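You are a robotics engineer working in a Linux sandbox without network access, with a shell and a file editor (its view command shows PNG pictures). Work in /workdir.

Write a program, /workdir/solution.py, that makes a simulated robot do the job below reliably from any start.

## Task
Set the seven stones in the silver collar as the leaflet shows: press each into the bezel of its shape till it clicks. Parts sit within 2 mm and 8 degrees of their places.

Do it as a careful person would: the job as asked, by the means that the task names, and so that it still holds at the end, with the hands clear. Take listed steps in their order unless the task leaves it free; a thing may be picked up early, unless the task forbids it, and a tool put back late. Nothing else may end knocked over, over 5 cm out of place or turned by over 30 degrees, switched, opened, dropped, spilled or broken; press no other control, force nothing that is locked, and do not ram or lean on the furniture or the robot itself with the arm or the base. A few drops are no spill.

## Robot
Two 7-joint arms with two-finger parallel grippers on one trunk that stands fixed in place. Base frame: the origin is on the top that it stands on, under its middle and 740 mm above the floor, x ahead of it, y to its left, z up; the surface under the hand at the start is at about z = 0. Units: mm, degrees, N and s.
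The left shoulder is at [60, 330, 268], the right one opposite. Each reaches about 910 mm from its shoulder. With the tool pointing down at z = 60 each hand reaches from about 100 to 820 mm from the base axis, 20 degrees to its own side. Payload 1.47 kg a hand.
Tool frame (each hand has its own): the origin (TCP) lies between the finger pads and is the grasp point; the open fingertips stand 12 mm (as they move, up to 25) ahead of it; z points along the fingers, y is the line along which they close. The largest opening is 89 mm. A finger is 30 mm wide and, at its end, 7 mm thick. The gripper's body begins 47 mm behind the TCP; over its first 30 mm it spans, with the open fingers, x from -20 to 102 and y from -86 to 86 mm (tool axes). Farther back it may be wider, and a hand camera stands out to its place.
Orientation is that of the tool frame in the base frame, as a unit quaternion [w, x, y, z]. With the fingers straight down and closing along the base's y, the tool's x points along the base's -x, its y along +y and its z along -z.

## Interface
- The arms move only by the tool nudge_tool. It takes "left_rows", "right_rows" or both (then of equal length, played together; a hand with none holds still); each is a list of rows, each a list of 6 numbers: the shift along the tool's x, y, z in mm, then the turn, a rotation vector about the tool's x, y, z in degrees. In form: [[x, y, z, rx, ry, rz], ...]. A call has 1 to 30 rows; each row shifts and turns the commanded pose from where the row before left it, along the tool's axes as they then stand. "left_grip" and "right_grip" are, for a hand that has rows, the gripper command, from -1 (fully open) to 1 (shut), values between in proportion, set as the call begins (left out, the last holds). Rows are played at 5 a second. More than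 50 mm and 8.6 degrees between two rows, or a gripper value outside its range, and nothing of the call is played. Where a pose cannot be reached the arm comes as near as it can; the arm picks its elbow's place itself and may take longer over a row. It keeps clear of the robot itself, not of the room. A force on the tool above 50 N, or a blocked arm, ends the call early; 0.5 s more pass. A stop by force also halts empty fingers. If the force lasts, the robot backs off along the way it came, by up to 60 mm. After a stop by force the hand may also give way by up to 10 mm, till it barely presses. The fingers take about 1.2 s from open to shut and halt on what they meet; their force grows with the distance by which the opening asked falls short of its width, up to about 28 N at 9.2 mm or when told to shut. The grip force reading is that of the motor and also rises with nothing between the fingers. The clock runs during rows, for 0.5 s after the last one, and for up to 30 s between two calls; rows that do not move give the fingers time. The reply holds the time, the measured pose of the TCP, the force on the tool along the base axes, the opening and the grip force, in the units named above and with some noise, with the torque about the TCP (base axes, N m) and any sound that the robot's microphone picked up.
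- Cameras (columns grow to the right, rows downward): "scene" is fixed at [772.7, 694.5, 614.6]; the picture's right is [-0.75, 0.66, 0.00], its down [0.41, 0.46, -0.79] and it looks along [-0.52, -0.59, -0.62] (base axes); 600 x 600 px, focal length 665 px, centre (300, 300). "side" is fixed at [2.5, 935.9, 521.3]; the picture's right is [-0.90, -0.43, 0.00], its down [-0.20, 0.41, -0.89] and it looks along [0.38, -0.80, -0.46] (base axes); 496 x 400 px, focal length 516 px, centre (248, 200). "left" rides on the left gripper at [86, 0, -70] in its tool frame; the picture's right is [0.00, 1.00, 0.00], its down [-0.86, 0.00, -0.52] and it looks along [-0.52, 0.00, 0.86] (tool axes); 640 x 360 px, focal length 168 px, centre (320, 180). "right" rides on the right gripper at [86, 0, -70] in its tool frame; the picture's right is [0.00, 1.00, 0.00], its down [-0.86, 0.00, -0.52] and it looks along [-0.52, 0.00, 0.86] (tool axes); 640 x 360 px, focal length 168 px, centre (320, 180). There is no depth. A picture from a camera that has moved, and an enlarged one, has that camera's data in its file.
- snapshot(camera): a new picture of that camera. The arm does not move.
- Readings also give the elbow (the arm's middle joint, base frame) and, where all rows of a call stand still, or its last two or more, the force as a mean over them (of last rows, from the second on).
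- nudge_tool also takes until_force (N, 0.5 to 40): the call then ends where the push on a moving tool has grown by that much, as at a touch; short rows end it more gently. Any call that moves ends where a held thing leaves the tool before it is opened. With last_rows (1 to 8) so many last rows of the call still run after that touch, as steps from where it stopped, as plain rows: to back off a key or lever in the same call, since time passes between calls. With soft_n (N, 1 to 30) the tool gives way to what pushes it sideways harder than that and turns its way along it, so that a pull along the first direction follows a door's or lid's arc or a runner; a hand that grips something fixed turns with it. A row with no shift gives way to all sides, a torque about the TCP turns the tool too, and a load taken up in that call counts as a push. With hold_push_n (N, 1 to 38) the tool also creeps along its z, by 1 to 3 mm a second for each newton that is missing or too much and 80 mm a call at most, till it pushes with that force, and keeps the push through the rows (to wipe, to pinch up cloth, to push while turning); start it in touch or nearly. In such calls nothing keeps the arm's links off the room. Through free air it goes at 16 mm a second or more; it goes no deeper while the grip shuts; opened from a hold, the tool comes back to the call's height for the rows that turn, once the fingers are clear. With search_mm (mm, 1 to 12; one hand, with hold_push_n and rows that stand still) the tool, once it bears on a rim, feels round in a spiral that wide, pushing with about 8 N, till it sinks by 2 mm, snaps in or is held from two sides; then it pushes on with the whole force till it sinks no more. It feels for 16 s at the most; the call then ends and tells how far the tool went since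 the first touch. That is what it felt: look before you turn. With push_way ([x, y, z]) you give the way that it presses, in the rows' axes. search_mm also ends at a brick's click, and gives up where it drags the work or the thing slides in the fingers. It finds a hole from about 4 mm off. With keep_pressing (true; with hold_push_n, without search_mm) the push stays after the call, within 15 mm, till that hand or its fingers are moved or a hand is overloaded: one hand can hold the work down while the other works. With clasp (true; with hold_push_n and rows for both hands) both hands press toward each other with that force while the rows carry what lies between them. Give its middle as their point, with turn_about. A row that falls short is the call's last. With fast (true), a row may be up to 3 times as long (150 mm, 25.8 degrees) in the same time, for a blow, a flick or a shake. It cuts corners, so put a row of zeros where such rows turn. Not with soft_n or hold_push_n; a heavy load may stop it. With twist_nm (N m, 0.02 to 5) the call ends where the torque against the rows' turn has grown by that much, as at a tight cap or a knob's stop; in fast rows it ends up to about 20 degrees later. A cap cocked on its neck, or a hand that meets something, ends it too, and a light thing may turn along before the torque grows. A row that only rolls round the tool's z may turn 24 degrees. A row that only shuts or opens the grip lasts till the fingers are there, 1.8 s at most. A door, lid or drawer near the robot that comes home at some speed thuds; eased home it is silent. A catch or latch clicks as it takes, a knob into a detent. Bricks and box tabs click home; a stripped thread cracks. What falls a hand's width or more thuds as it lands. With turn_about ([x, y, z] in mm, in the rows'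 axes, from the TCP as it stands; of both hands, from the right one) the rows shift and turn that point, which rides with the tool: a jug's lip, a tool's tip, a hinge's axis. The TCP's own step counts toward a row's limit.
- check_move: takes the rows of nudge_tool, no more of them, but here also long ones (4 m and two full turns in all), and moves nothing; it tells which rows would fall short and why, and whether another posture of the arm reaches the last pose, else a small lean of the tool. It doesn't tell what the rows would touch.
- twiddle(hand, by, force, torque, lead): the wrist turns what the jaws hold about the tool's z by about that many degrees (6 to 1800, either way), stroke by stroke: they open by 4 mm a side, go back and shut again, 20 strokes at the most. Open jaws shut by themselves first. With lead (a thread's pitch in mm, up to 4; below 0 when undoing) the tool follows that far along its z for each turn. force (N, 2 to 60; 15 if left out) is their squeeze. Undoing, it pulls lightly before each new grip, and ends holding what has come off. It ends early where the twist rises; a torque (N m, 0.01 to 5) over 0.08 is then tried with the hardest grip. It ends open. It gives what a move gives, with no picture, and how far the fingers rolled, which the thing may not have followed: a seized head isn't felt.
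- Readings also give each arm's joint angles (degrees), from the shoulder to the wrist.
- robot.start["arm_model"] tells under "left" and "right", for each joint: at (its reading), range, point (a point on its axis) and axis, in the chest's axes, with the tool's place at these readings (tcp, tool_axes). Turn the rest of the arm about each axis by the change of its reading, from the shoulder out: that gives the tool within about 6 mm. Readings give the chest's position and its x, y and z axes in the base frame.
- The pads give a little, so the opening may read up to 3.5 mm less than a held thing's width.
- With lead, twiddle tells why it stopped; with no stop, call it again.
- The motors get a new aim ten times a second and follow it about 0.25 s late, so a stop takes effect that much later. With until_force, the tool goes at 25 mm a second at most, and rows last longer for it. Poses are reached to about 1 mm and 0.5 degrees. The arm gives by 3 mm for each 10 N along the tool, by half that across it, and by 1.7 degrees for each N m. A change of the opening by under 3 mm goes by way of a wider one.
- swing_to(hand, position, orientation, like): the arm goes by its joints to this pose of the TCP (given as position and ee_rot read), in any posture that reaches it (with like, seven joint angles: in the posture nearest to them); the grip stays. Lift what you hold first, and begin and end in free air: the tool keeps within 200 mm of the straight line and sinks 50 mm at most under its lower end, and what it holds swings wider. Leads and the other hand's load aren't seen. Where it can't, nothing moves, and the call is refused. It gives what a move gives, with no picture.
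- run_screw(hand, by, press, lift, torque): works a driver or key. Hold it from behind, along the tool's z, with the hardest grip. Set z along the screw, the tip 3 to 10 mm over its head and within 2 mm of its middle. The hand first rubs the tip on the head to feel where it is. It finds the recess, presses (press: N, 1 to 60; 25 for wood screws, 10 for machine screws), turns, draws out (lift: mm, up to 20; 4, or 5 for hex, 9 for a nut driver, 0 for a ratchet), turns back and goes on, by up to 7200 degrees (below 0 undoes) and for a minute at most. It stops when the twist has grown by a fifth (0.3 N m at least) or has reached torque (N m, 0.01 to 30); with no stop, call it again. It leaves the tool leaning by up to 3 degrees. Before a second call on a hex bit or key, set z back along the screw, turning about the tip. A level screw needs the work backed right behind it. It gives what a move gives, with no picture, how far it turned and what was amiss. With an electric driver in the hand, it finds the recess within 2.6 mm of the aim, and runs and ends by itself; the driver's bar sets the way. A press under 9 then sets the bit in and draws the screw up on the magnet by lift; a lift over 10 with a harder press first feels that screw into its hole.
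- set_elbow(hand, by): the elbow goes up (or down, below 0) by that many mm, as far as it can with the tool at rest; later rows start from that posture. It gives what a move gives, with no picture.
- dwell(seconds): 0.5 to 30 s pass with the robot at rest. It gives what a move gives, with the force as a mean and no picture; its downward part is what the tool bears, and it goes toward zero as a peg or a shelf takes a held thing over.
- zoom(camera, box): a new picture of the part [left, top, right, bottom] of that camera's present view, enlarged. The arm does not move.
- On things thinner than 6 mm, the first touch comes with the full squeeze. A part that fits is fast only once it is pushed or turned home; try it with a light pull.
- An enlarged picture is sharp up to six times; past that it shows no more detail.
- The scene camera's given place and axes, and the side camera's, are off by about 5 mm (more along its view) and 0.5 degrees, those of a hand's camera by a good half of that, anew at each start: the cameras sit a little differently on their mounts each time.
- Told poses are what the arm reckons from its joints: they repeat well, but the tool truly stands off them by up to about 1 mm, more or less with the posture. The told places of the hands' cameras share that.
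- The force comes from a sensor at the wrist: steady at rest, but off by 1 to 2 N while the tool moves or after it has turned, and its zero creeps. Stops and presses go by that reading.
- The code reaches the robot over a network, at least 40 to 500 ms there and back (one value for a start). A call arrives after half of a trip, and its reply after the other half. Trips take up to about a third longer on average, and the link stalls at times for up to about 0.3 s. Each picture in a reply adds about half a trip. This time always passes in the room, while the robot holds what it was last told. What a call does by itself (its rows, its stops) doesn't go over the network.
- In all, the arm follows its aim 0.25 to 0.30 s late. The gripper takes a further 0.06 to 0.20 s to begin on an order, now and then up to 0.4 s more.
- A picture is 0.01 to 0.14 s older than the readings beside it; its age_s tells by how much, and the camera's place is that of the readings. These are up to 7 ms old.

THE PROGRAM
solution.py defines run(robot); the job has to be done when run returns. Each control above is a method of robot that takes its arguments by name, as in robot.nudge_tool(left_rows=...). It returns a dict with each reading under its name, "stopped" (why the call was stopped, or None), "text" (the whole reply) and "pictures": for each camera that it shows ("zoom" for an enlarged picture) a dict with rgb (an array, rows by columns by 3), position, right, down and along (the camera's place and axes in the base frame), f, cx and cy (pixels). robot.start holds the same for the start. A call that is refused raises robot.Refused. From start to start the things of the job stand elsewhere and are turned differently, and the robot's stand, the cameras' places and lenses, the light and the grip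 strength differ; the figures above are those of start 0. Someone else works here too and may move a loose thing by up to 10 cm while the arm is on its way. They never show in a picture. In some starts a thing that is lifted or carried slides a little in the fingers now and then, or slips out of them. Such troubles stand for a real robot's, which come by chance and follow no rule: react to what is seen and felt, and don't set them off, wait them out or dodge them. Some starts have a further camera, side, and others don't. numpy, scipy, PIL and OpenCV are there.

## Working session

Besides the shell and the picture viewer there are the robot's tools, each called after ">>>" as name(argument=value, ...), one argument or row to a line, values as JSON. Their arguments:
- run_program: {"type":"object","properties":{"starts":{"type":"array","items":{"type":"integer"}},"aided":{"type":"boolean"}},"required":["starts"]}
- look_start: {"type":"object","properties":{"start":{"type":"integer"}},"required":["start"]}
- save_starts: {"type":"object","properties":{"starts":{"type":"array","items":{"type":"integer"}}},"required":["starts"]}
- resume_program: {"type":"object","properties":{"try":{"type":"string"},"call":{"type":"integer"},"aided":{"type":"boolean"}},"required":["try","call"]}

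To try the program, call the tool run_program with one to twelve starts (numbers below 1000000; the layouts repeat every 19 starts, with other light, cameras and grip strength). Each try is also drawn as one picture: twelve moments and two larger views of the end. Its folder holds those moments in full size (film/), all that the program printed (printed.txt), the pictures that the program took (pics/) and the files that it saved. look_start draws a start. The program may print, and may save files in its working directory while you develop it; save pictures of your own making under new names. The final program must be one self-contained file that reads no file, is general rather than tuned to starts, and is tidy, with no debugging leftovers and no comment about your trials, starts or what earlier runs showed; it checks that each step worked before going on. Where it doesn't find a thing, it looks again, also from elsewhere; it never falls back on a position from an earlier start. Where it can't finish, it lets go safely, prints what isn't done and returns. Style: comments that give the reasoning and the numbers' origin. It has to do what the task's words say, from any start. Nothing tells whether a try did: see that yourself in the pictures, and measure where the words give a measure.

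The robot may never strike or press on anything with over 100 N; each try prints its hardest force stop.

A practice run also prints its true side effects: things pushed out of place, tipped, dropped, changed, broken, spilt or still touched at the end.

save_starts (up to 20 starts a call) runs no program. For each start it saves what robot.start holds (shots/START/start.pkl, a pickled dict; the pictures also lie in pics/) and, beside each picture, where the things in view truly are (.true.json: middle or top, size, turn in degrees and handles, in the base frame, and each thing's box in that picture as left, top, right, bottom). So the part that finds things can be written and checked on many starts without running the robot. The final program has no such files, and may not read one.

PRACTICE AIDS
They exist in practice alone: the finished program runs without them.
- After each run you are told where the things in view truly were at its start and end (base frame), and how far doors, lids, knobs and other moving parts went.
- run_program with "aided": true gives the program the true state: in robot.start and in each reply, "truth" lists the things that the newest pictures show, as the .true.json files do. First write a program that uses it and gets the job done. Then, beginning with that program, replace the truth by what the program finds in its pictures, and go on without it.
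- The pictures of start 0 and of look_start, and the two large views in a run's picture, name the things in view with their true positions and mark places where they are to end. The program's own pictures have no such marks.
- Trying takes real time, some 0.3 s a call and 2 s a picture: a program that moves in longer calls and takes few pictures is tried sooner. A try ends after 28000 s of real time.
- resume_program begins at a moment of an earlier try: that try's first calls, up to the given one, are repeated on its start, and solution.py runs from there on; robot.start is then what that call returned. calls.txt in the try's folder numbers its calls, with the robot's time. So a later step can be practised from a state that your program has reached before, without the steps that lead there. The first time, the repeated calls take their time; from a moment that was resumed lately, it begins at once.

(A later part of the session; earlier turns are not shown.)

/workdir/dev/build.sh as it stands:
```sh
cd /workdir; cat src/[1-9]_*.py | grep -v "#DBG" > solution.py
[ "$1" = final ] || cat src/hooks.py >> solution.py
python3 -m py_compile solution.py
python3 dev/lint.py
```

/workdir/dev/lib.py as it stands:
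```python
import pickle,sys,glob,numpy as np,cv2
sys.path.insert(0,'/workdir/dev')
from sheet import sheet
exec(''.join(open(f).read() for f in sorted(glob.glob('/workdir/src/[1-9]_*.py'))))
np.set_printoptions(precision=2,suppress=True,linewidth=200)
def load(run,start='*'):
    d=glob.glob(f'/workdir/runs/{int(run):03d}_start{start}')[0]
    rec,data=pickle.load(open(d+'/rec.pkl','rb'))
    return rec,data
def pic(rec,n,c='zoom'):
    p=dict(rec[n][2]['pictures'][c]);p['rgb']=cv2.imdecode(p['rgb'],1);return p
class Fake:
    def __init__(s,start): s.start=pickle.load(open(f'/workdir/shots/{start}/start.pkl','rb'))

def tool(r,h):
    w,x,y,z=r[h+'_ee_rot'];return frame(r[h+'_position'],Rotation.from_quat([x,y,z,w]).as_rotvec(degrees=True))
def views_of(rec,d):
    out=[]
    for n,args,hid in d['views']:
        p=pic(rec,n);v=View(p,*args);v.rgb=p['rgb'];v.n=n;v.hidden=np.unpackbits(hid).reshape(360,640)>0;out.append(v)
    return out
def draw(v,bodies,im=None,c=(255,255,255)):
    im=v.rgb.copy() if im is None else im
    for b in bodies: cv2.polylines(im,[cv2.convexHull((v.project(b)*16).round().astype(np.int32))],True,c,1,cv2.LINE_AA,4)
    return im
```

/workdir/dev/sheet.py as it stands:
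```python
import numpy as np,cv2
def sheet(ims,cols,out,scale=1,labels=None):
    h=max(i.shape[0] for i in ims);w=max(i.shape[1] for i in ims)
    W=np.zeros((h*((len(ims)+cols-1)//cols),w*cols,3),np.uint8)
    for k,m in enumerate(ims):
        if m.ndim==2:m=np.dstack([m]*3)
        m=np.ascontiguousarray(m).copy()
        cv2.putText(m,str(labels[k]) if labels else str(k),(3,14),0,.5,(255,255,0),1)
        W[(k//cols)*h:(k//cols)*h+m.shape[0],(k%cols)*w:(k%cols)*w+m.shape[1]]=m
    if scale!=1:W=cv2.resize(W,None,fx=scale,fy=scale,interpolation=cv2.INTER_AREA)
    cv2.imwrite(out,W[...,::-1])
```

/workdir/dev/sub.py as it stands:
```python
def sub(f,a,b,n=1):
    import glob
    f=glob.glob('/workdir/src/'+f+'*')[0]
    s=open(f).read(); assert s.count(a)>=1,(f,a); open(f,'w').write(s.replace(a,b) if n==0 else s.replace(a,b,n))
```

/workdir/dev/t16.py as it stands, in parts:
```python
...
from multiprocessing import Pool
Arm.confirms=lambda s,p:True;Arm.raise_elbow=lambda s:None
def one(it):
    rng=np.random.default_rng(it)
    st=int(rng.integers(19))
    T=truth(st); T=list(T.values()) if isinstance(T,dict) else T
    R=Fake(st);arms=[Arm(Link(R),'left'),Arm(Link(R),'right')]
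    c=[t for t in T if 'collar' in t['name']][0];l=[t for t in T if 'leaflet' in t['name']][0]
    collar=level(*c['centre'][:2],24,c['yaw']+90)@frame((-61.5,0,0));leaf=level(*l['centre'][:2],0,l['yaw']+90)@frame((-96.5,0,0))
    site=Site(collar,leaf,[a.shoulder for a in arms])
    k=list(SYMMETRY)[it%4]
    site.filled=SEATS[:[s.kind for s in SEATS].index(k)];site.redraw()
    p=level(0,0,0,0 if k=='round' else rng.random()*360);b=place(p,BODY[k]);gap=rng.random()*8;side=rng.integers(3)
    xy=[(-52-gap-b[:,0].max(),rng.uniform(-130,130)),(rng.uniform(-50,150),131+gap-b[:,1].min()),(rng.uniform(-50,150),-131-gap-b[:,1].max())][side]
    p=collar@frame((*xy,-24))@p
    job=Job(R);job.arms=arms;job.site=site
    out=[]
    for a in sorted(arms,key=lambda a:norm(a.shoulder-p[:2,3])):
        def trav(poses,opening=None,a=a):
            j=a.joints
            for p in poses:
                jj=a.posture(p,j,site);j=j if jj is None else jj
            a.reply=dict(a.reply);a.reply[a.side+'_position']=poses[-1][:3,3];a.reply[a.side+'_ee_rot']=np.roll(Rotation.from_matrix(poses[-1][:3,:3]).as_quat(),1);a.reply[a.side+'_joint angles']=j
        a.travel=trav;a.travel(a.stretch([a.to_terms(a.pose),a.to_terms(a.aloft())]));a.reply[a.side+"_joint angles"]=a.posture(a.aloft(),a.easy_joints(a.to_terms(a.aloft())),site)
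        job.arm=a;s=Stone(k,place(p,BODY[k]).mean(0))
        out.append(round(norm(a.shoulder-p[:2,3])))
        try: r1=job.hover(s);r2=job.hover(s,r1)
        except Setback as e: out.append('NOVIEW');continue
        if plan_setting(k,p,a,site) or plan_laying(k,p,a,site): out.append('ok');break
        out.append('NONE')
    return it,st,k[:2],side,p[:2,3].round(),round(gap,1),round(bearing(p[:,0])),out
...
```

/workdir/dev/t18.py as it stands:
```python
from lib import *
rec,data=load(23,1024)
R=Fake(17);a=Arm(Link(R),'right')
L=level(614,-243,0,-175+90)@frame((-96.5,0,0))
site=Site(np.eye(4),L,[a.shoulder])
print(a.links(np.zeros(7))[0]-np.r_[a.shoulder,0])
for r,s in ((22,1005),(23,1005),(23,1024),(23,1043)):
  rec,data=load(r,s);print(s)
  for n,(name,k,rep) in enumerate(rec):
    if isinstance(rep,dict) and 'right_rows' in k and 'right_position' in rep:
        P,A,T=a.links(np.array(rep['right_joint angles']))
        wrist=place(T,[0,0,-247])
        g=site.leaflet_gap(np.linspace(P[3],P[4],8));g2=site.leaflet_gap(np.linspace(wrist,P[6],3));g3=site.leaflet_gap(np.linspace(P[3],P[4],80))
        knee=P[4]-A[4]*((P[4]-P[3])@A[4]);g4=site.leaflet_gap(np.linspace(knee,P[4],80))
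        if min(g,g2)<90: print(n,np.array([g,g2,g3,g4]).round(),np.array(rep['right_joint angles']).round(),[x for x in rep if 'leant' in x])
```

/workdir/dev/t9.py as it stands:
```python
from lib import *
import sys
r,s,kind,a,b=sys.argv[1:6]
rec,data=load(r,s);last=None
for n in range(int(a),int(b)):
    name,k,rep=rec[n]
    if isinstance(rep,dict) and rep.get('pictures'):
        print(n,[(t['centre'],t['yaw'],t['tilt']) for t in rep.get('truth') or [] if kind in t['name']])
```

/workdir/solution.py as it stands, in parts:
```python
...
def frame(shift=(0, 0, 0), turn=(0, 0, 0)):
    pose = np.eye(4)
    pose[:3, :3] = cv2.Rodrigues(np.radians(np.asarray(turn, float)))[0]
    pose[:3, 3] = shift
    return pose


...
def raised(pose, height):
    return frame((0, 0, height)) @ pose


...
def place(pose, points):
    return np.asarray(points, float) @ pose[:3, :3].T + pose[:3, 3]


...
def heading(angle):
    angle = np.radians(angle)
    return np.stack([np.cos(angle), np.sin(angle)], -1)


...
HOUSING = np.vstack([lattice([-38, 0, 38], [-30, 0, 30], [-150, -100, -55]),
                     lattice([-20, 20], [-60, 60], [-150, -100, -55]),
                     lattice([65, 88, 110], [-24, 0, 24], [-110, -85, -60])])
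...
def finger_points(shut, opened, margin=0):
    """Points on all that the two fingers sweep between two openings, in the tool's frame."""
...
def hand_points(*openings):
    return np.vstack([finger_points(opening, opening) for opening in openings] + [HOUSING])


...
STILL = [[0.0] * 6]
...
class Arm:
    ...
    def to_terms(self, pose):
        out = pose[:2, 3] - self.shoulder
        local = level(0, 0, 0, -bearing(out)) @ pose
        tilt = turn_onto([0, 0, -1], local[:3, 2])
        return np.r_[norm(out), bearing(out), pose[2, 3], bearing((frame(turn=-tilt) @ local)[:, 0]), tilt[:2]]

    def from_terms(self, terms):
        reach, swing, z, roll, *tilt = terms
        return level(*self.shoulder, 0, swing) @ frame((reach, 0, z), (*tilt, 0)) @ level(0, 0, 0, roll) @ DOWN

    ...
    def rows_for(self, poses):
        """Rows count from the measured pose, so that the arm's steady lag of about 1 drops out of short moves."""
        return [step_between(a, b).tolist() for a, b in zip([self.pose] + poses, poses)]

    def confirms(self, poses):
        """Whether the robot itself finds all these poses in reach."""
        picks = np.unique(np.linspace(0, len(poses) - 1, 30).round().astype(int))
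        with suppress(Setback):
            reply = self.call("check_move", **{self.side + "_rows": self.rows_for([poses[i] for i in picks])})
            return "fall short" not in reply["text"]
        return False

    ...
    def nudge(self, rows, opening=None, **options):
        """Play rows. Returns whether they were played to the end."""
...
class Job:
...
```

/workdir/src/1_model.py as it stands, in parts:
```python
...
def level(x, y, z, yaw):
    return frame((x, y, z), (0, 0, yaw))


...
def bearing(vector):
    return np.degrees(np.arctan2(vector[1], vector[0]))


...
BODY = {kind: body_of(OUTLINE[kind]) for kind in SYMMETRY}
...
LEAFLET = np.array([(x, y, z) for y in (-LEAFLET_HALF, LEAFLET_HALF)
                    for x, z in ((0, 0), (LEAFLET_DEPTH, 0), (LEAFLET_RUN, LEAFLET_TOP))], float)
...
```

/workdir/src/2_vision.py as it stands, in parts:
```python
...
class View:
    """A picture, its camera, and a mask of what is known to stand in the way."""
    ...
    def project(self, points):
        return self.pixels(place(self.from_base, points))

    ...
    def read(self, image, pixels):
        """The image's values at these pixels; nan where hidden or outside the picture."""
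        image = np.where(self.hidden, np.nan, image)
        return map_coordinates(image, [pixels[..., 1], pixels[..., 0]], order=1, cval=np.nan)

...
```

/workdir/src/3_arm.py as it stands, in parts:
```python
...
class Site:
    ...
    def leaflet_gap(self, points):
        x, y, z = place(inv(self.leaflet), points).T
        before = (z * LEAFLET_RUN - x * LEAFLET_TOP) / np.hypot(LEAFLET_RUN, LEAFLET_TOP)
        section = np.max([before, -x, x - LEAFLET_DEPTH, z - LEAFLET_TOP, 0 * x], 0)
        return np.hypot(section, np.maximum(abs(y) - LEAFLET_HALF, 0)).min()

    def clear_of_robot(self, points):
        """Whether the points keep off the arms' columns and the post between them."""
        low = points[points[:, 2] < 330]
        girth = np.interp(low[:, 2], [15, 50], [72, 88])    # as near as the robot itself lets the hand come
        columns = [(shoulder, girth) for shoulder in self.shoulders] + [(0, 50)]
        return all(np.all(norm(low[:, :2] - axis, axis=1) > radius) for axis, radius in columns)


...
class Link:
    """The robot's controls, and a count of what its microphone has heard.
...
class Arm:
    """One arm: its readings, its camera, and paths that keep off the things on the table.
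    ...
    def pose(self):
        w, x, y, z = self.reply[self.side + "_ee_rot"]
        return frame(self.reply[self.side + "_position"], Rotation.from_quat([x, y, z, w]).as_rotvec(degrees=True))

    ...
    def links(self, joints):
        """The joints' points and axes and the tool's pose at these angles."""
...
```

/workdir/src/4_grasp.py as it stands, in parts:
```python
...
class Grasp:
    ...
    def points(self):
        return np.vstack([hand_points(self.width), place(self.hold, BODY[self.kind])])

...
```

View /workdir/runs/023_start1009/film.png

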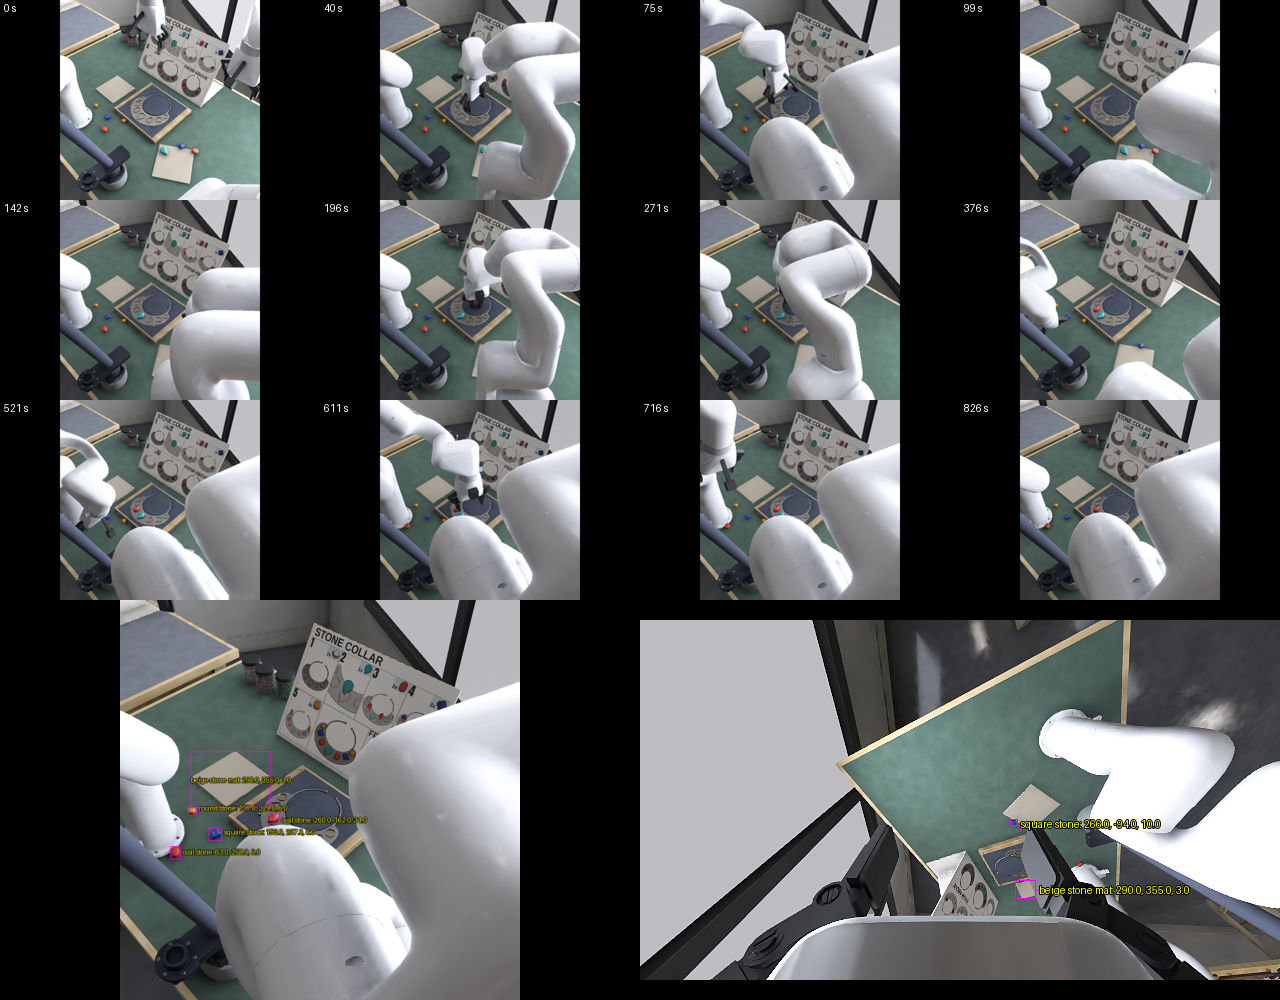

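```bash
cd /workdir; python3 dev/t9.py 23 1009 oval 150 260 | cut -c1-120 | uniq -f1; grep -n "no grip" runs/023_start1009/log.txt | head -2; bash dev/build.sh final; cat >> solution.py <<'E'


def run(robot):
    class R:
        Refused = robot.Refused
        start = dict(robot.start, pictures={c: robot.snapshot(camera=c)['pictures'][c] for c in ('left', 'right')})
        def __getattr__(s, n): return getattr(robot, n)
    job = Job(R()); a = job.arms[0]
    np.set_printoptions(precision=0, suppress=True)
    print(a.to_terms(a.pose))
    import re
    for opening in (0, 36):
        a.nudge(STILL, opening)
        for roll, lean, side in [(r, l, 0) for r in (0, 90, -90) for l in (25, 32, 40, 48)] + [(r, 28, s) for r in (45, -45) for s in (28, -28)]:
            if opening and abs(roll) == 90: continue
            T = a.from_terms([150, -88, 40, roll, side, lean])
            T = raised(T, 1.5 - place(T, finger_points(opening, opening))[:, 2].min())
            way = np.r_[-heading(-88), 0]
            poses = [frame(way * d) @ T for d in [0] + list(range(24, 80, 2))]
            t = robot.check_move(left_rows=a.rows_for(poses))['text']
            m = re.search(r'[Rr]ows? (\d+)', t)
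            if 'fall short' in t and m:
                i = int(m.group(1)) - 2
                P = place(poses[max(i, 0)], hand_points(opening)); r = norm(P[:, :2] - a.shoulder, axis=1)
                lo = P[:, 2] < 8.5
                print(opening, roll, lean, side, 'last ok', i, 'tcp', round(a.to_terms(poses[max(i,0)])[0]), 'min r', round(r.min()), 'z', round(P[r.argmin(), 2]), 'low r', round(r[lo].min()), 'housing', round(r[-len(HOUSING):].min()), t[t.find('fall short'):][10:130])
            else: print(opening, roll, lean, side, t[:200])
E
```

```text
154 [([104.0, 192.0, 6.0], -17.0, 0), ([339.0, 120.0, 33.0], 174.0, 180)]
168 [([104.0, 192.0, 6.0], -17.0, 0), ([319.0, 118.0, 37.0], 14.0, 90)]
185 [([104.0, 192.0, 6.0], -17.0, 0), ([314.0, 134.0, 33.0], -68.0, 0)]
202 [([104.0, 192.0, 6.0], -17.0, 0), ([234.0, 162.0, 52.0], -90.0, 1)]
224 [([104.0, 192.0, 6.0], -17.0, 0), ([260.0, 162.0, 31.0], -90.0, 0)]
235 [([63.0, 258.0, 6.0], -29.0, 0), ([260.0, 162.0, 31.0], -90.0, 0)]
296:[251 335s] SETBACK in advance the left hand finds no grip on the oval stone
314:[259 344s] SETBACK in advance the left hand finds no grip on the oval stone
```

>>> resume_program(
  try="023_start1009",
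  call=251,
  aided=true,
)

```text
start 1009: the program ran to its end; ended at 344 s after 28 calls; force stops 0; side effects: none; picture: runs/024_start1009/film.png
truly, at the start (base frame, mm): teardrop stone middle [201.0, -63.0, 11.0], turned -12.0 degrees; oval stone middle [104.0, 192.0, 6.0], turned -17.0 degrees; oval stone middle [285.0, -149.0, 10.0], turned 52.0 degrees; square stone middle [153.0, 237.0, 6.0], turned -55.0 degrees; square stone middle [265.0, -96.0, 10.0], turned 33.0 degrees; round stone middle [157.0, 329.0, 6.0], turned 81.0 degrees; round stone middle [189.0, 169.0, 6.0], turned 112.0 degrees; silver collar middle [313.0, 120.0, 25.0], turned -90.0 degrees; leaflet middle [580.0, 189.0, 133.0], turned -90.0 degrees; beige stone mat middle [193.0, -120.0, 3.0], turned -58.0 degrees; beige stone mat middle [290.0, 355.0, 3.0], turned -90.0 degrees
truly, at the end (base frame, mm): teardrop stone middle [246.0, 121.0, 31.0], turned -88.0 degrees; oval stone middle [63.0, 258.0, 6.0], turned -29.0 degrees; oval stone middle [260.0, 162.0, 31.0], turned -90.0 degrees; square stone middle [153.0, 237.0, 6.0], turned -55.0 degrees; square stone middle [266.0, -94.0, 10.0], turned 24.0 degrees; round stone middle [157.0, 329.0, 6.0], turned 81.0 degrees; round stone middle [189.0, 169.0, 6.0], turned 112.0 degrees; silver collar middle [313.0, 121.0, 25.0], turned -90.0 degrees; beige stone mat middle [290.0, 355.0, 3.0], turned -90.0 degrees; beige stone mat middle [193.0, -120.0, 3.0], turned -58.0 degrees
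meet the robot's body; short by 3.0 mm and 0.0 degrees; 
0 -90 40 0 last ok 24 tcp 80 min r 59 z 10 low r 62 housing 72 : row 26, 27, 28, 29 (row 26: the arm would meet the robot's body; short by 3.0 mm and 0.0 degrees; no clear posture rea
0 -90 48 0 every row is in reach
0 45 28 28 last ok 24 tcp 80 min r 56 z 11 low r 59 housing 58 : row 26, 27, 28, 29 (row 26: the arm would meet the robot's body; short by 4.0 mm and 0.0 degrees; no clear posture rea
0 45 28 -28 last ok 24 tcp 80 min r 58 z 19 low r 66 housing 68 : row 26, 27, 28, 29 (row 26: the arm would meet the robot's body; short by 5.0 mm and 0.0 degrees; no clear posture rea
0 -45 28 28 last ok -1 tcp 150 min r 128 z 19 low r 136 housing 134 : row 1, 24, 25, 26, 27, 28, 29 (row 1: the arm would meet the robot's body; short by 22.0 mm and 21.0 degrees; no clear
0 -45 28 -28 last ok 24 tcp 80 min r 56 z 11 low r 59 housing 58 : row 26, 27, 28, 29 (row 26: the arm would meet the robot's body; short by 3.0 mm and 0.0 degrees; no clear posture rea
36 0 25 0 last ok 24 tcp 80 min r 60 z 13 low r 70 housing 69 : row 26, 27, 28, 29 (row 26: the arm would meet the robot's body; short by 3.0 mm and 0.0 degrees; no clear posture rea
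36 0 32 0 last ok 24 tcp 80 min r 59 z 16 low r 69 housing 77 : row 26, 27, 28, 29 (row 26: the arm would meet the robot's body; short by 5.0 mm and 0.0 degrees; no clear posture rea
36 0 40 0 last ok 24 tcp 80 min r 57 z 19 low r 69 housing 86 : row 26, 27, 28, 29 (row 26: the arm would meet the robot's body; short by 4.0 mm and 0.0 degrees; no clear posture rea
36 0 48 0 last ok 24 tcp 80 min r 56 z 22 low r 68 housing 95 : row 26, 27, 28, 29 (row 26: the arm would meet the robot's body; short by 4.0 mm and 0.0 degrees; no clear posture rea
36 45 28 28 last ok 14 tcp 100 min r 68 z 36 low r 90 housing 78 : row 16, 17, 18, 19, 20, 21, 22, 23, 24, 25, 26, 27, 28, 29 (row 16: the arm would meet the robot's body; short by 5.0 
36 45 28 -28 last ok 17 tcp 94 min r 58 z 19 low r 67 housing 81 : row 19, 20, 21, 22, 23, 24, 25, 26, 27, 28, 29 (row 19: the arm would meet the robot's body; short by 3.0 mm and 0.0 d
36 -45 28 28 last ok -1 tcp 150 min r 114 z 19 low r 123 housing 134 : row 1, 20, 21, 22, 23, 24, 25, 26, 27, 28, 29 (row 1: the arm would meet the robot's body; short by 22.0 mm and 21.0 d
36 -45 28 -28 last ok 14 tcp 100 min r 68 z 36 low r 90 housing 78 : row 16, 17, 18, 19, 20, 21, 22, 23, 24, 25, 26, 27, 28, 29 (row 16: the arm would meet the robot's body; short by 3.0
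```

```bash
cd /workdir; head -12 runs/024_start1009/printed.txt | cut -c1-110; cd dev; cat > t19.py <<'E'
from lib import *
rec,data=load(23,1009)
args={}
for d in data:
    for n,a,_ in d['views']: args.setdefault(rec[n][1]['camera'],a)
ims=[];raw=[]
for n in range(224,330):
    if rec[n][0]!='zoom' or rec[n][1]['camera']!='left': continue
    p=pic(rec,n);v=View(p,*args['left'])
    if v.f>400: continue
    S=np.array([60,330.]);eye=v.pose[:3,3];D=norm(eye[:2]-S);b=bearing(eye[:2]-S)
    r,z=np.meshgrid(np.arange(-90,90,1/3),np.arange(130,-10,-1/3))
    ang=b+np.sign(r)*np.degrees(np.arccos(abs(r)/D))
    px=v.project(np.dstack([S+abs(r)[...,None]*heading(ang),z])).astype(np.float32)
    im=cv2.remap(p['rgb'],px[...,0],px[...,1],cv2.INTER_LINEAR)
    for rr in range(-90,90,10):
        for zz in range(0,130,10): cv2.circle(im,((rr+90)*3,(130-zz)*3),2 if abs(rr)==50 or zz==0 else 1,(255,0,0),-1)
    ims.append(np.vstack([im,cv2.resize(p['rgb'],(540,304))]))
print(len(ims))
cv2.imwrite('a.png',np.hstack(ims[:3])[...,::-1])
E
python3 t19.py
```

```text
[130. -73.  98.  23.   0.  31.]
0 0 25 0 last ok 25 tcp 78 min r 56 z 13 low r 65 housing 67 : row 27, 28, 29 (row 27: the arm would meet the 
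0 0 32 0 last ok 24 tcp 80 min r 56 z 16 low r 67 housing 77 : row 26, 27, 28, 29 (row 26: the arm would meet 
0 0 40 0 last ok 25 tcp 78 min r 52 z 19 low r 64 housing 84 : row 27, 28, 29 (row 27: the arm would meet the 
0 0 48 0 last ok 25 tcp 78 min r 51 z 22 low r 63 housing 93 : row 27, 28, 29 (row 27: the arm would meet the 
0 90 25 0 last ok 16 tcp 96 min r 68 z 102 low r 79 housing 68 : row 18, 19, 20, 21, 22, 23, 24, 25, 26, 27, 2
0 90 32 0 last ok 19 tcp 90 min r 71 z 9 low r 73 housing 71 : row 21, 22, 23, 24, 25, 26, 27, 28, 29 (row 21:
0 90 40 0 last ok 24 tcp 80 min r 59 z 10 low r 62 housing 72 : row 26, 27, 28, 29 (row 26: the arm would meet
0 90 48 0 every row is in reach
0 -90 25 0 last ok 16 tcp 96 min r 68 z 102 low r 79 housing 68 : row 18, 19, 20, 21, 22, 23, 24, 25, 26, 27, 
0 -90 32 0 last ok 19 tcp 90 min r 71 z 9 low r 73 housing 71 : row 21, 22, 23, 24, 25, 26, 27, 28, 29 (row 21
0 -90 40 0 last ok 24 tcp 80 min r 59 z 10 low r 62 housing 72 : row 26, 27, 28, 29 (row 26: the arm would mee
8
```

View /workdir/dev/a.png

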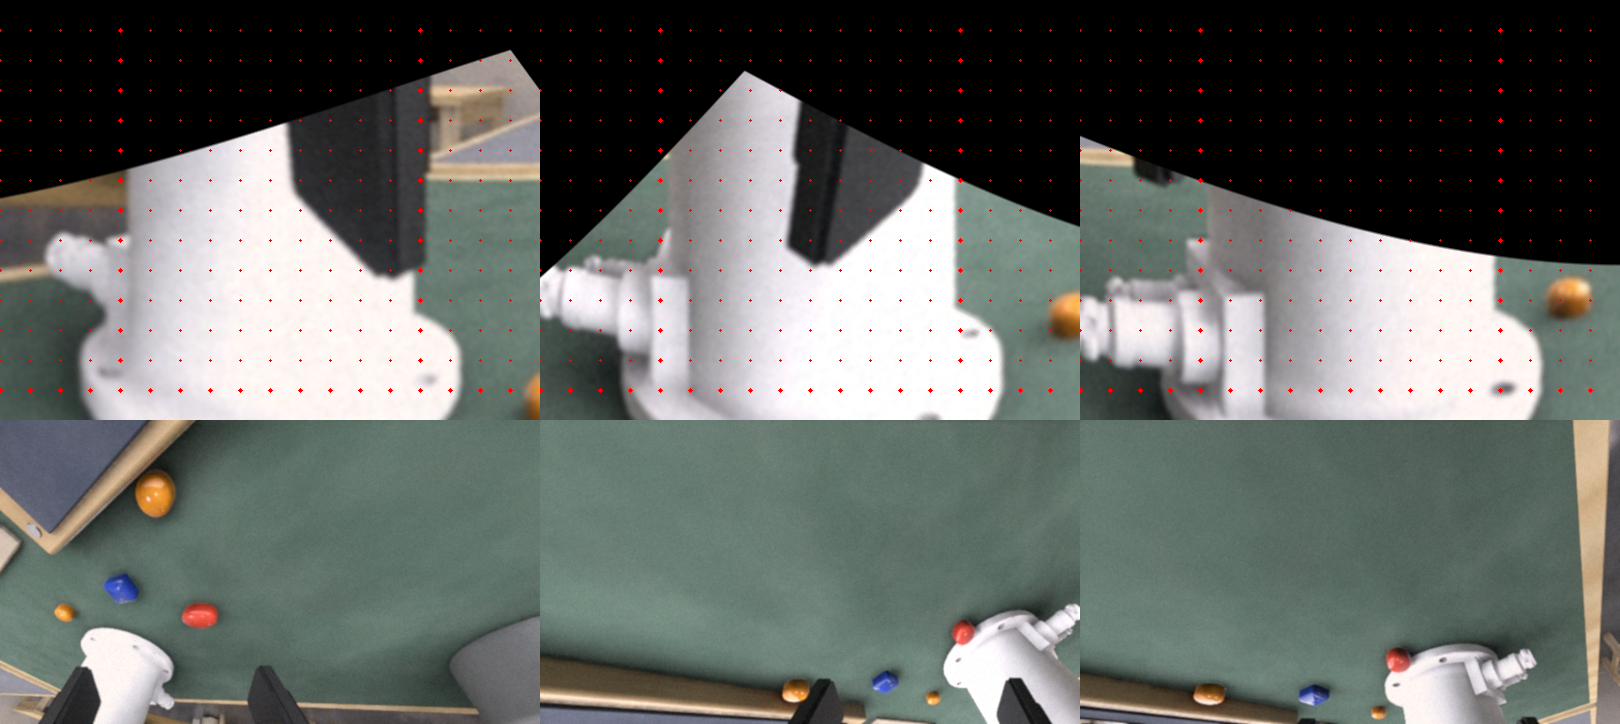

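```bash
cd /workdir/dev; python3 - <<'E'
from sub import sub
sub('3','''        girth = np.interp(low[:, 2], [15, 50], [72, 88])    # as near as the robot itself lets the hand come
''','''        # A column is 48 in radius on a flange of 63; the robot itself lets only the fingertips come near.
        girth = np.interp(low[:, 2], [9, 11, 25, 60], [65, 54, 54, 88])
''')
s=open('t16.py').read()
a=s.index("    p=level(0,0,0,0 if");b=s.index("    job=Job(R)")
s=s[:a]+'''    a=arms[it//4%2];ang=rng.uniform(-110,70)*np.sign(a.shoulder[1]);gap=rng.random()*25
    p=level(0,0,0,0 if k=='round' else rng.random()*360);b=place(p,BODY[k])
    p=frame(np.r_[a.shoulder+(63+gap-(b[:,:2]@heading(ang)).min())*heading(ang),0])@p;side=round(ang)
'''+s[b:]
s=s.replace("Arm.confirms=lambda s,p:True","Arm.confirms=lambda s,p:all(norm(q[:2,3]-s.shoulder)>79 for q in p)")
s=s.replace("for a in sorted(arms,key=lambda a:norm(a.shoulder-p[:2,3])):","for a in sorted(arms,key=lambda a:norm(a.shoulder-p[:2,3]))[:1]:")
open('t20.py','w').write(s)
E
time OMP_NUM_THREADS=1 python3 t20.py 80
```

```text
0 16 te -61 [ 97. 262.] 1.0 6 [77, 'NONE']
37 3 ov -9 [ 134. -342.] 1.7 -107 [75, 'NONE']
43 9 ro -102 [ 45. 259.] 0.5 0 [72, 'NONE']
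64 9 te -16 [135. 309.] 1.6 115 [78, 'NONE']
real	0m55.621s
user	1m49.556s
sys	0m0.456s
```

```bash
cd /workdir/dev; python3 - <<'E'
from sub import sub
sub('4','''product((0, 5, -5, 10, -10), (.9, .2) if firm else (3.8, 2.6, 1.4, .3))''','''product((0, 4, -4, 7, -7, 10, -10), (.9, .2) if firm else (3.8, 2.6, 1.4, .3, -.6))''')
E
time OMP_NUM_THREADS=1 python3 t20.py 80; sed -i 's/min(g,g2)<90/min(g,g2,g4)<110/' t18.py; python3 t18.py | tail -n +8; python3 - <<'E'
from lib import *
rec,data=load(23,1024)
r=rec[166][2];print([k for k in r if 'leant' in k],r['right_elbow'])
R=Fake(17);a=Arm(Link(R),'right');L=level(614,-243,0,-175+90)@frame((-96.5,0,0))
P,A,T=a.links(np.array(r['right_joint angles']));print(P,T[:3,3]);print(place(L,LEAFLET));print([t for t in rec[0][2]['truth'] if t['name']=='leaflet'])
E
```

```text
0 16 te -61 [ 97. 262.] 1.0 6 [77, 'NONE']
37 3 ov -9 [ 134. -342.] 1.7 -107 [75, 'NONE']
43 9 ro -102 [ 45. 259.] 0.5 0 [72, 'NONE']
1005
163 [107. 156. 107. 120.] [ 10.  68.  28.  40. -27.  76. -58.] []
165 [ 99. 139.  99. 110.] [ 10.  70.  28.  43. -28.  71. -58.] ['the right forearm leant on something, up to 18 N']
166 [ 97. 135.  97. 107.] [ 10.  70.  27.  42. -28.  71. -58.] ['the right forearm leant on something, up to 34 N']
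167 [ 98. 138.  98. 109.] [ 10.  70.  27.  42. -27.  72. -58.] ['the right forearm leant on something, up to 34 N']
168 [110. 159. 109. 124.] [ 10.  67.  28.  40. -26.  76. -58.] ['the right forearm leant on something, up to 18 N']
169 [110. 159. 109. 124.] [ 10.  67.  28.  40. -26.  76. -58.] []
182 [110. 156. 109. 120.] [ 13.  70.  24.  35. -23.  78. -61.] ['the right forearm leant on something, up to 7 N']
184 [101. 139. 101. 112.] [ 12.  71.  24.  39. -24.  72. -60.] ['the right forearm leant on something, up to 44 N']
185 [103. 138. 102. 119.] [ 10.  67.  24.  45. -24.  70. -60.] ['the right forearm leant on something, up to 53 N']
201 [109. 138. 109. 130.] [ 15.  70.  13.  40. -14.  71. -63.] []
202 [107. 133. 107. 127.] [ 15.  70.  14.  40. -13.  71. -64.] []
203 [107. 133. 107. 127.] [ 15.  70.  14.  40. -13.  71. -64.] []
1005
159 [108. 155. 108. 121.] [ 10.  68.  27.  40. -26.  76. -59.] []
161 [100. 139. 100. 112.] [ 10.  69.  26.  43. -26.  71. -58.] ['the right forearm leant on something, up to 14 N']
177 [106. 138. 106. 121.] [ 12.  68.  21.  45. -21.  69. -60.] []
178 [103. 135. 103. 117.] [ 12.  70.  21.  42. -20.  71. -60.] []
179 [103. 135. 103. 117.] [ 12.  70.  21.  42. -20.  71. -60.] []
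1024
164 [107. 155. 107. 122.] [ 10.  67.  28.  42. -27.  75. -58.] []
166 [ 99. 138.  99. 111.] [  9.  69.  28.  44. -27.  71. -58.] ['the right forearm leant on something, up to 10 N']
167 [110. 159. 109. 126.] [ 10.  66.  28.  42. -26.  76. -59.] ['the right forearm leant on something, up to 9 N']
183 [108. 135. 108. 126.] [ 13.  68.  17.  44. -16.  69. -62.] []
184 [108. 135. 108. 126.] [ 13.  68.  17.  44. -16.  69. -61.] []
1043
128 [109. 160. 107. 127.] [  1.  56.  32.  67. -33.  52. -24.] []
['the right forearm leant on something, up to 10 N'] [343.1, -259.0, 328.0]
[[  59.9  -330.1   268.  ]
 [  59.9  -330.1   268.  ]
 [ 330.19 -285.81  372.1 ]
 [ 342.62 -259.09  328.64]
 [ 662.24 -120.76  283.32]
 [ 662.24 -120.76  283.32]
 [ 728.66  -83.66  186.36]] [729.24 -83.9   36.77]
[[ 396.39 -165.17    0.  ]
 [ 413.21 -357.44    0.  ]
 [ 409.72 -317.59  265.  ]
 [ 814.79 -128.56    0.  ]
 [ 831.61 -320.83    0.  ]
 [ 828.13 -280.98  265.  ]]
[{'name': 'leaflet', 'centre': [614.0, -243.0, 133.0], 'size': [420.0, 193.0, 265.0], 'yaw': -175.0, 'tilt': 0, 'foot_top_z': [0.0, 265.0]}]
real	1m20.254s
user	2m38.140s
sys	0m0.550s
```

```bash
cd /workdir/dev; python3 - <<'E'
s=open('t18.py').read()
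s=s.replace("g2=site.leaflet_gap(np.linspace(wrist,P[6],3))","g2=site.leaflet_gap(np.linspace(P[3]+55*A[3],P[4],8))").replace("g3=site.leaflet_gap(np.linspace(P[3],P[4],80))","g3=site.leaflet_gap(np.linspace(P[3]-55*A[3],P[4],8))")
open('t18.py','w').write(s)
E
python3 t18.py | tail -n +8 | sed 's/the right forearm leant on something//' | head -60
```

```text
1005
163 [107. 154.  61. 120.] [ 10.  68.  28.  40. -27.  76. -58.] []
165 [ 99. 146.  52. 110.] [ 10.  70.  28.  43. -28.  71. -58.] [', up to 18 N']
166 [ 97. 144.  50. 107.] [ 10.  70.  27.  42. -28.  71. -58.] [', up to 34 N']
167 [ 98. 145.  52. 109.] [ 10.  70.  27.  42. -27.  72. -58.] [', up to 34 N']
168 [110. 156.  63. 124.] [ 10.  67.  28.  40. -26.  76. -58.] [', up to 18 N']
169 [110. 156.  63. 124.] [ 10.  67.  28.  40. -26.  76. -58.] []
182 [110. 156.  63. 120.] [ 13.  70.  24.  35. -23.  78. -61.] [', up to 7 N']
184 [101. 148.  55. 112.] [ 12.  71.  24.  39. -24.  72. -60.] [', up to 44 N']
185 [103. 149.  56. 119.] [ 10.  67.  24.  45. -24.  70. -60.] [', up to 53 N']
201 [109. 154.  65. 130.] [ 15.  70.  13.  40. -14.  71. -63.] []
202 [107. 151.  62. 127.] [ 15.  70.  14.  40. -13.  71. -64.] []
203 [107. 151.  62. 127.] [ 15.  70.  14.  40. -13.  71. -64.] []
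1005
159 [108. 155.  61. 121.] [ 10.  68.  27.  40. -26.  76. -59.] []
161 [100. 147.  53. 112.] [ 10.  69.  26.  43. -26.  71. -58.] [', up to 14 N']
177 [106. 151.  60. 121.] [ 12.  68.  21.  45. -21.  69. -60.] []
178 [103. 149.  57. 117.] [ 12.  70.  21.  42. -20.  71. -60.] []
179 [103. 149.  57. 117.] [ 12.  70.  21.  42. -20.  71. -60.] []
1024
164 [107. 154.  61. 122.] [ 10.  67.  28.  42. -27.  75. -58.] []
166 [ 99. 146.  52. 111.] [  9.  69.  28.  44. -27.  71. -58.] [', up to 10 N']
167 [110. 157.  63. 126.] [ 10.  66.  28.  42. -26.  76. -59.] [', up to 9 N']
183 [108. 152.  62. 126.] [ 13.  68.  17.  44. -16.  69. -62.] []
184 [108. 153.  63. 126.] [ 13.  68.  17.  44. -16.  69. -61.] []
1043
128 [109. 147.  86. 127.] [  1.  56.  32.  67. -33.  52. -24.] []
```

```bash
cd /workdir/dev; python3 - <<'E'
from sub import sub
sub('3','''        wrist = place(pose, [0, 0, -247])
        spine = np.vstack([np.linspace(points[3], points[4], 8), np.linspace(wrist, points[6], 3)])
''','''        # The elbow's housing stands out 55 farther along its axis than the forearm does.
        forearm = [np.linspace(points[3] + out * axes[3], points[4], 10) for out in (-55, 55)]
        spine = np.vstack([*forearm, np.linspace(place(pose, [0, 0, -247]), points[6], 3)])
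''')
sub('5','reach[other] < 750','reach[other] < 800')
E
python3 t2.py | grep -E "^(2|17) |NO"; cd ..; bash dev/build.sh
```

```text
2 te set l0 0.1s | ov LAY l25 1.9s | ov set l0 0.1s | sq LAY l30 1.9s | sq set l0 0.1s | ro LAY l35 1.8s | ro LAY l15 2.1s
17 te LAY l5 1.7s | ov set l0 0.1s | ov set l0 0.1s | sq set l0 0.1s | sq LAY l20 1.9s | ro set l0 0.1s | ro LAY l25 2.1s
```

>>> resume_program(
  try="023_start1009",
  call=251,
  aided=true,
)

```text
start 1009: the program ran to its end; ended at 1402 s after 786 calls; force stops 1, the hardest at 50 N; side effects: none; picture: runs/025_start1009/film.png
truly, at the start (base frame, mm): teardrop stone middle [201.0, -63.0, 11.0], turned -12.0 degrees; oval stone middle [104.0, 192.0, 6.0], turned -17.0 degrees; oval stone middle [285.0, -149.0, 10.0], turned 52.0 degrees; square stone middle [153.0, 237.0, 6.0], turned -55.0 degrees; square stone middle [265.0, -96.0, 10.0], turned 33.0 degrees; round stone middle [157.0, 329.0, 6.0], turned 81.0 degrees; round stone middle [189.0, 169.0, 6.0], turned 112.0 degrees; silver collar middle [313.0, 120.0, 25.0], turned -90.0 degrees; leaflet middle [580.0, 189.0, 133.0], turned -90.0 degrees; beige stone mat middle [193.0, -120.0, 3.0], turned -58.0 degrees; beige stone mat middle [290.0, 355.0, 3.0], turned -90.0 degrees
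truly, at the end (base frame, mm): teardrop stone middle [299.0, 96.0, 36.0], turned -133.0 degrees; oval stone middle [63.0, 258.0, 6.0], turned -29.0 degrees; oval stone middle [346.0, 111.0, 39.0], turned -6.0 degrees; square stone middle [153.0, 237.0, 6.0], turned -55.0 degrees; square stone middle [266.0, -94.0, 10.0], turned 24.0 degrees; round stone middle [157.0, 329.0, 6.0], turned 81.0 degrees; round stone middle [189.0, 169.0, 6.0], turned 112.0 degrees; beige stone mat middle [290.0, 355.0, 3.0], turned -90.0 degrees
Trying again: the teardrop stone has not clicked.
Trying again: the oval stone has not clicked.
Trying again: the oval stone has not clicked.
Trying again: the oval stone has not clicked.
Trying again: the collar and its leaflet were not found.
Trying again: the fingers met something beside the oval stone.
Trying again: the left hand finds no grip on the oval stone.
Trying again: the left hand finds no grip on the oval stone.
Trying again: the collar and its leaflet were not found.
Trying again: the oval stone is no longer in the fingers.
Trying again: the oval stone is not where it was expected.
Trying again: the fingers met something beside the oval stone.
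Trying again: the fingers met something beside the oval stone.
Trying again: the collar and its leaflet were not found.
Trying again: the fingers met something beside the oval stone.
Not done: the next oval stone could not be set. Not set: oval, oval, square, square, round, round.
```

```bash
cd /workdir/dev; ./sp 25 1009 | head -50; grep -E "heard|stops" ../runs/025_start1009/log.txt | cut -c1-250 | head -14
```

```text
[56] teardrop [245 120 30 ] yaw 1 tilt 0 | dyaw 0 T 0 
[71] !! teardrop stone has not clicked
[81] teardrop [245 120 30 ] yaw 1 tilt 0 | err [-1 0 0 ] dyaw 0 T 0 
[82] PLAN lay left w 26 open 36 tt 0, [282, -49, 54, 80, 0, 0 ], [346, -37, 57, 37, 0, 0 ] 
[104] teardrop [337 122 33 ] yaw -30 tilt 0 | dyaw 0 T 0 
[106] PLAN set left w 26 open 36 tt 0, 0, roll, -9 
[127] SET teardrop 0
[135] oval [259 162 30 ] yaw -3 tilt 0 | dyaw -2 T 0 
[150] !! oval stone has not clicked
[159] oval [259 162 30 ] yaw 0 tilt 0 | dyaw 0 T 0 
[160] PLAN lay left w 19 open 29 tt 0, [260, -40, 54, 39, 0, 0 ], [348, -36, 57, 6, 0, 0 ] 
[181] oval [338 121 33 ] yaw 150 tilt 0 | dyaw 0 T 0 
[182] PLAN set left w 19 open 29 tt 0, 1, roll, 7 
[218] !! oval stone has not clicked
[226] oval [260 160 30 ] yaw -2 tilt 0 | dyaw -3 T 0 
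[241] !! oval stone has not clicked
[250] oval [260 160 30 ] yaw 1 tilt 0 | dyaw 0 T 0 
[251] PLAN lay left w 19 open 29 tt 0, [262, -40, 54, 41, 0, 0 ], [348, -36, 57, 6, 0, 0 ] 
[273] oval [339 120 33] yaw 147 tilt 176 | err [ 0 0 -3] dyaw 0 T 0 
[274] PLAN lay left w 19 open 29 tt 38, [362, -36, 57, 4, 0, 38], [327, -33, 54, -40, -36, -41] 
[296] oval [331 125 40] yaw 15 tilt 86 | err [0 0 -1] dyaw -87 T 90 
[361] oval [331 108 37] yaw -102 tilt 19 | err [0 0 -1] dyaw 0 T 17 
[362] PLAN lay left w 24 open 34 tt 5, [355, -37, 56, 69, 0, 4], [358, -35, 54, 35, -2, 4] 
[383] oval [345 120 34] yaw 22 tilt 167 | err [ 0 0 -3] dyaw -1 T 12 
[384] PLAN lay left w 19 open 29 tt 22, [359, -35, 58, 58, -18, 13], [329, -34, 54, -40, -39, -45] 
[408] oval [332 124 41] yaw 18 tilt 86 | dyaw -85 T 90 
[422] oval [331 107 37] yaw 75 tilt 18 | err [-1 0 -1] dyaw 0 T 18 
[423] PLAN lay left w 22 open 32 tt 2, [352, -37, 56, 82, -1, 0], [361, -36, 55, 6, 0, 4] 
[430] !! fingers met something beside the oval stone
[444] oval [ 63 257 6] yaw -118 tilt 2 | dyaw 0 T 0 
[444] PLAN lay left None 
[444] !! left hand finds no grip on the oval stone
[452] oval [ 63 257 6] yaw 62 tilt 2 | dyaw 1 T 0 
[452] PLAN lay left None 
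[452] !! left hand finds no grip on the oval stone
[468] oval [332 108 37] yaw 75 tilt 19 | err [0 0 -1] dyaw 0 T 18 
[469] PLAN lay right w 22 open 32 tt 14, [520, 58, 59, -13, -3, -13], [540, 58, 54, 1, 0, 0 ] 
[541] oval [338 120 33] yaw 83 tilt 178 | err [-1 0 -5] dyaw 1 T 0 
[542] PLAN lay right w 20 open 30 tt 59, [515, 57, 54, 9, 11, -58], [546, 60, 56, 45, -21, 21] 
[552] !! oval stone is no longer in the fingers
[566] oval [335 116 33 ] yaw -92 tilt 177 | err [0 0 -5 ] dyaw 1 T 0 
[567] PLAN lay right w 19 open 29 tt 36, [535, 58, 57, 29, -15, 32], [511, 56, 54, 49, 41, -36] 
[591] oval [346 113 40] yaw 7 tilt 94 | err [0 0 -1] dyaw 79 T 96 
[605] oval [344 131 34 ] yaw -107 tilt 165 | err [0 0 -3 ] dyaw 2 T 15 
[606] PLAN lay right w 19 open 29 tt 42, [532, 57, 58, 10, 14, -39], [546, 60, 57, 45, -24, 24] 
[627] !! oval stone is not where it was expected
[635] oval [347 109 33] yaw 84 tilt 179 | err [-1 0 -5] dyaw 1 T 0 
[636] PLAN lay right w 19 open 29 tt 30, [536, 57, 56, 27, -14, 26], [507, 59, 54, -29, -29, -52] 
[643] !! fingers met something beside the oval stone
[652] oval [346 108 33] yaw 84 tilt 179 | err [0 -1 -5] dyaw 0 T 0 
[90 455s]    . nudge l 1 {'left_grip': 1.0} [245.3, 117.7, 54.1] F [0.3, -0.4, 0.2] w 26.7 q [34, -16, 17, 166, 9, 29, 74] {'heard': 'pop'}
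[120 490s]    . nudge l 8 {'hold_push_n': 7} [250.1, 121.7, 54.3] F [-1.2, 1.6, 8.1] w 26.7 q [38, -15, 11, 167, 7, 29, 27] {'heard': 'snap'}
[144 518s]    . nudge l 8 {'hold_push_n': 10.5} [260.4, 162.6, 61.3] F [0.1, -0.5, 1.4] w 0.0 q [45, -22, -6, 170, -4, 32, -37] {'stopp': 'the force on the tool passed its limit at 50 N (', 'stops': '1, the hardest at 50 N'}
[145 519s]    . nudge l 2  [259.8, 162.4, 80.0] F [0.4, -0.3, 0.2] w 0.0 q [45, -26, -6, 169, -4, 37, -37] {'stops': '1, the hardest at 50 N'}
[146 520s]    . nudge l 1 {'left_grip': 1.0} [259.9, 162.4, 80.0] F [0.5, -0.3, 0.3] w 0.0 q [45, -26, -6, 169, -4, 37, -37] {'stops': '1, the hardest at 50 N'}
[148 521s]    . nudge l 2 {'left_grip': 1.0} [259.6, 162.8, 68.7] F [0.3, -0.3, 0.4] w 0.0 q [45, -24, -6, 170, -4, 34, -37] {'stops': '1, the hardest at 50 N'}
[149 523s]    . nudge l 8 {'hold_push_n': 17.5} [260.8, 162.2, 61.0] F [-4.3, 3.2, 17.6] w 0.0 q [45, -22, -6, 170, -4, 32, -37] {'stops': '1, the hardest at 50 N'}
[150 524s]    . nudge l 2  [259.8, 162.6, 73.5] F [0.2, -0.3, 0.1] w 0.0 q [44, -25, -6, 170, -4, 35, -37] {'stops': '1, the hardest at 50 N'}
[151 526s]    . nudge l 2  [259.8, 162.8, 79.7] F [0.2, -0.2, 0.3] w 0.0 q [44, -26, -6, 169, -4, 37, -37] {'stops': '1, the hardest at 50 N'}
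[153 528s]    . nudge l 7 {'left_grip': -1.0} [252.1, 148.4, 101.9] F [0.9, -0.9, 0.6] w 88.7 q [53, -30, -11, 167, -9, 43, -70] {'stops': '1, the hardest at 50 N'}
[157 530s]    . nudge l 6 {'left_grip': -1.0} [261.7, 149.4, 100.3] F [0.4, -0.4, 0.1] w 88.7 q [45, -28, -4, 166, -3, 42, -36] {'stops': '1, the hardest at 50 N'}
[158 532s]    . nudge l 6 {'left_grip': -1.0} [270.8, 151.3, 99.2] F [-0.1, 0.0, 0.0] w 88.7 q [37, -26, 4, 165, 3, 41, -2] {'stops': '1, the hardest at 50 N'}
[161 537s]    . nudge l 1 {'left_grip': 0.33} [270.7, 151.3, 99.2] F [-0.1, 0.1, 0.0] w 29.3 q [37, -26, 4, 165, 3, 41, -2] {'stops': '1, the hardest at 50 N'}
[163 539s]    . nudge l 6 {'left_grip': 0.33} [260.2, 162.5, 94.0] F [-0.1, 0.1, -0.1] w 29.3 q [30, -30, 12, 168, 9, 41, 32] {'stops': '1, the hardest at 50 N'}
```

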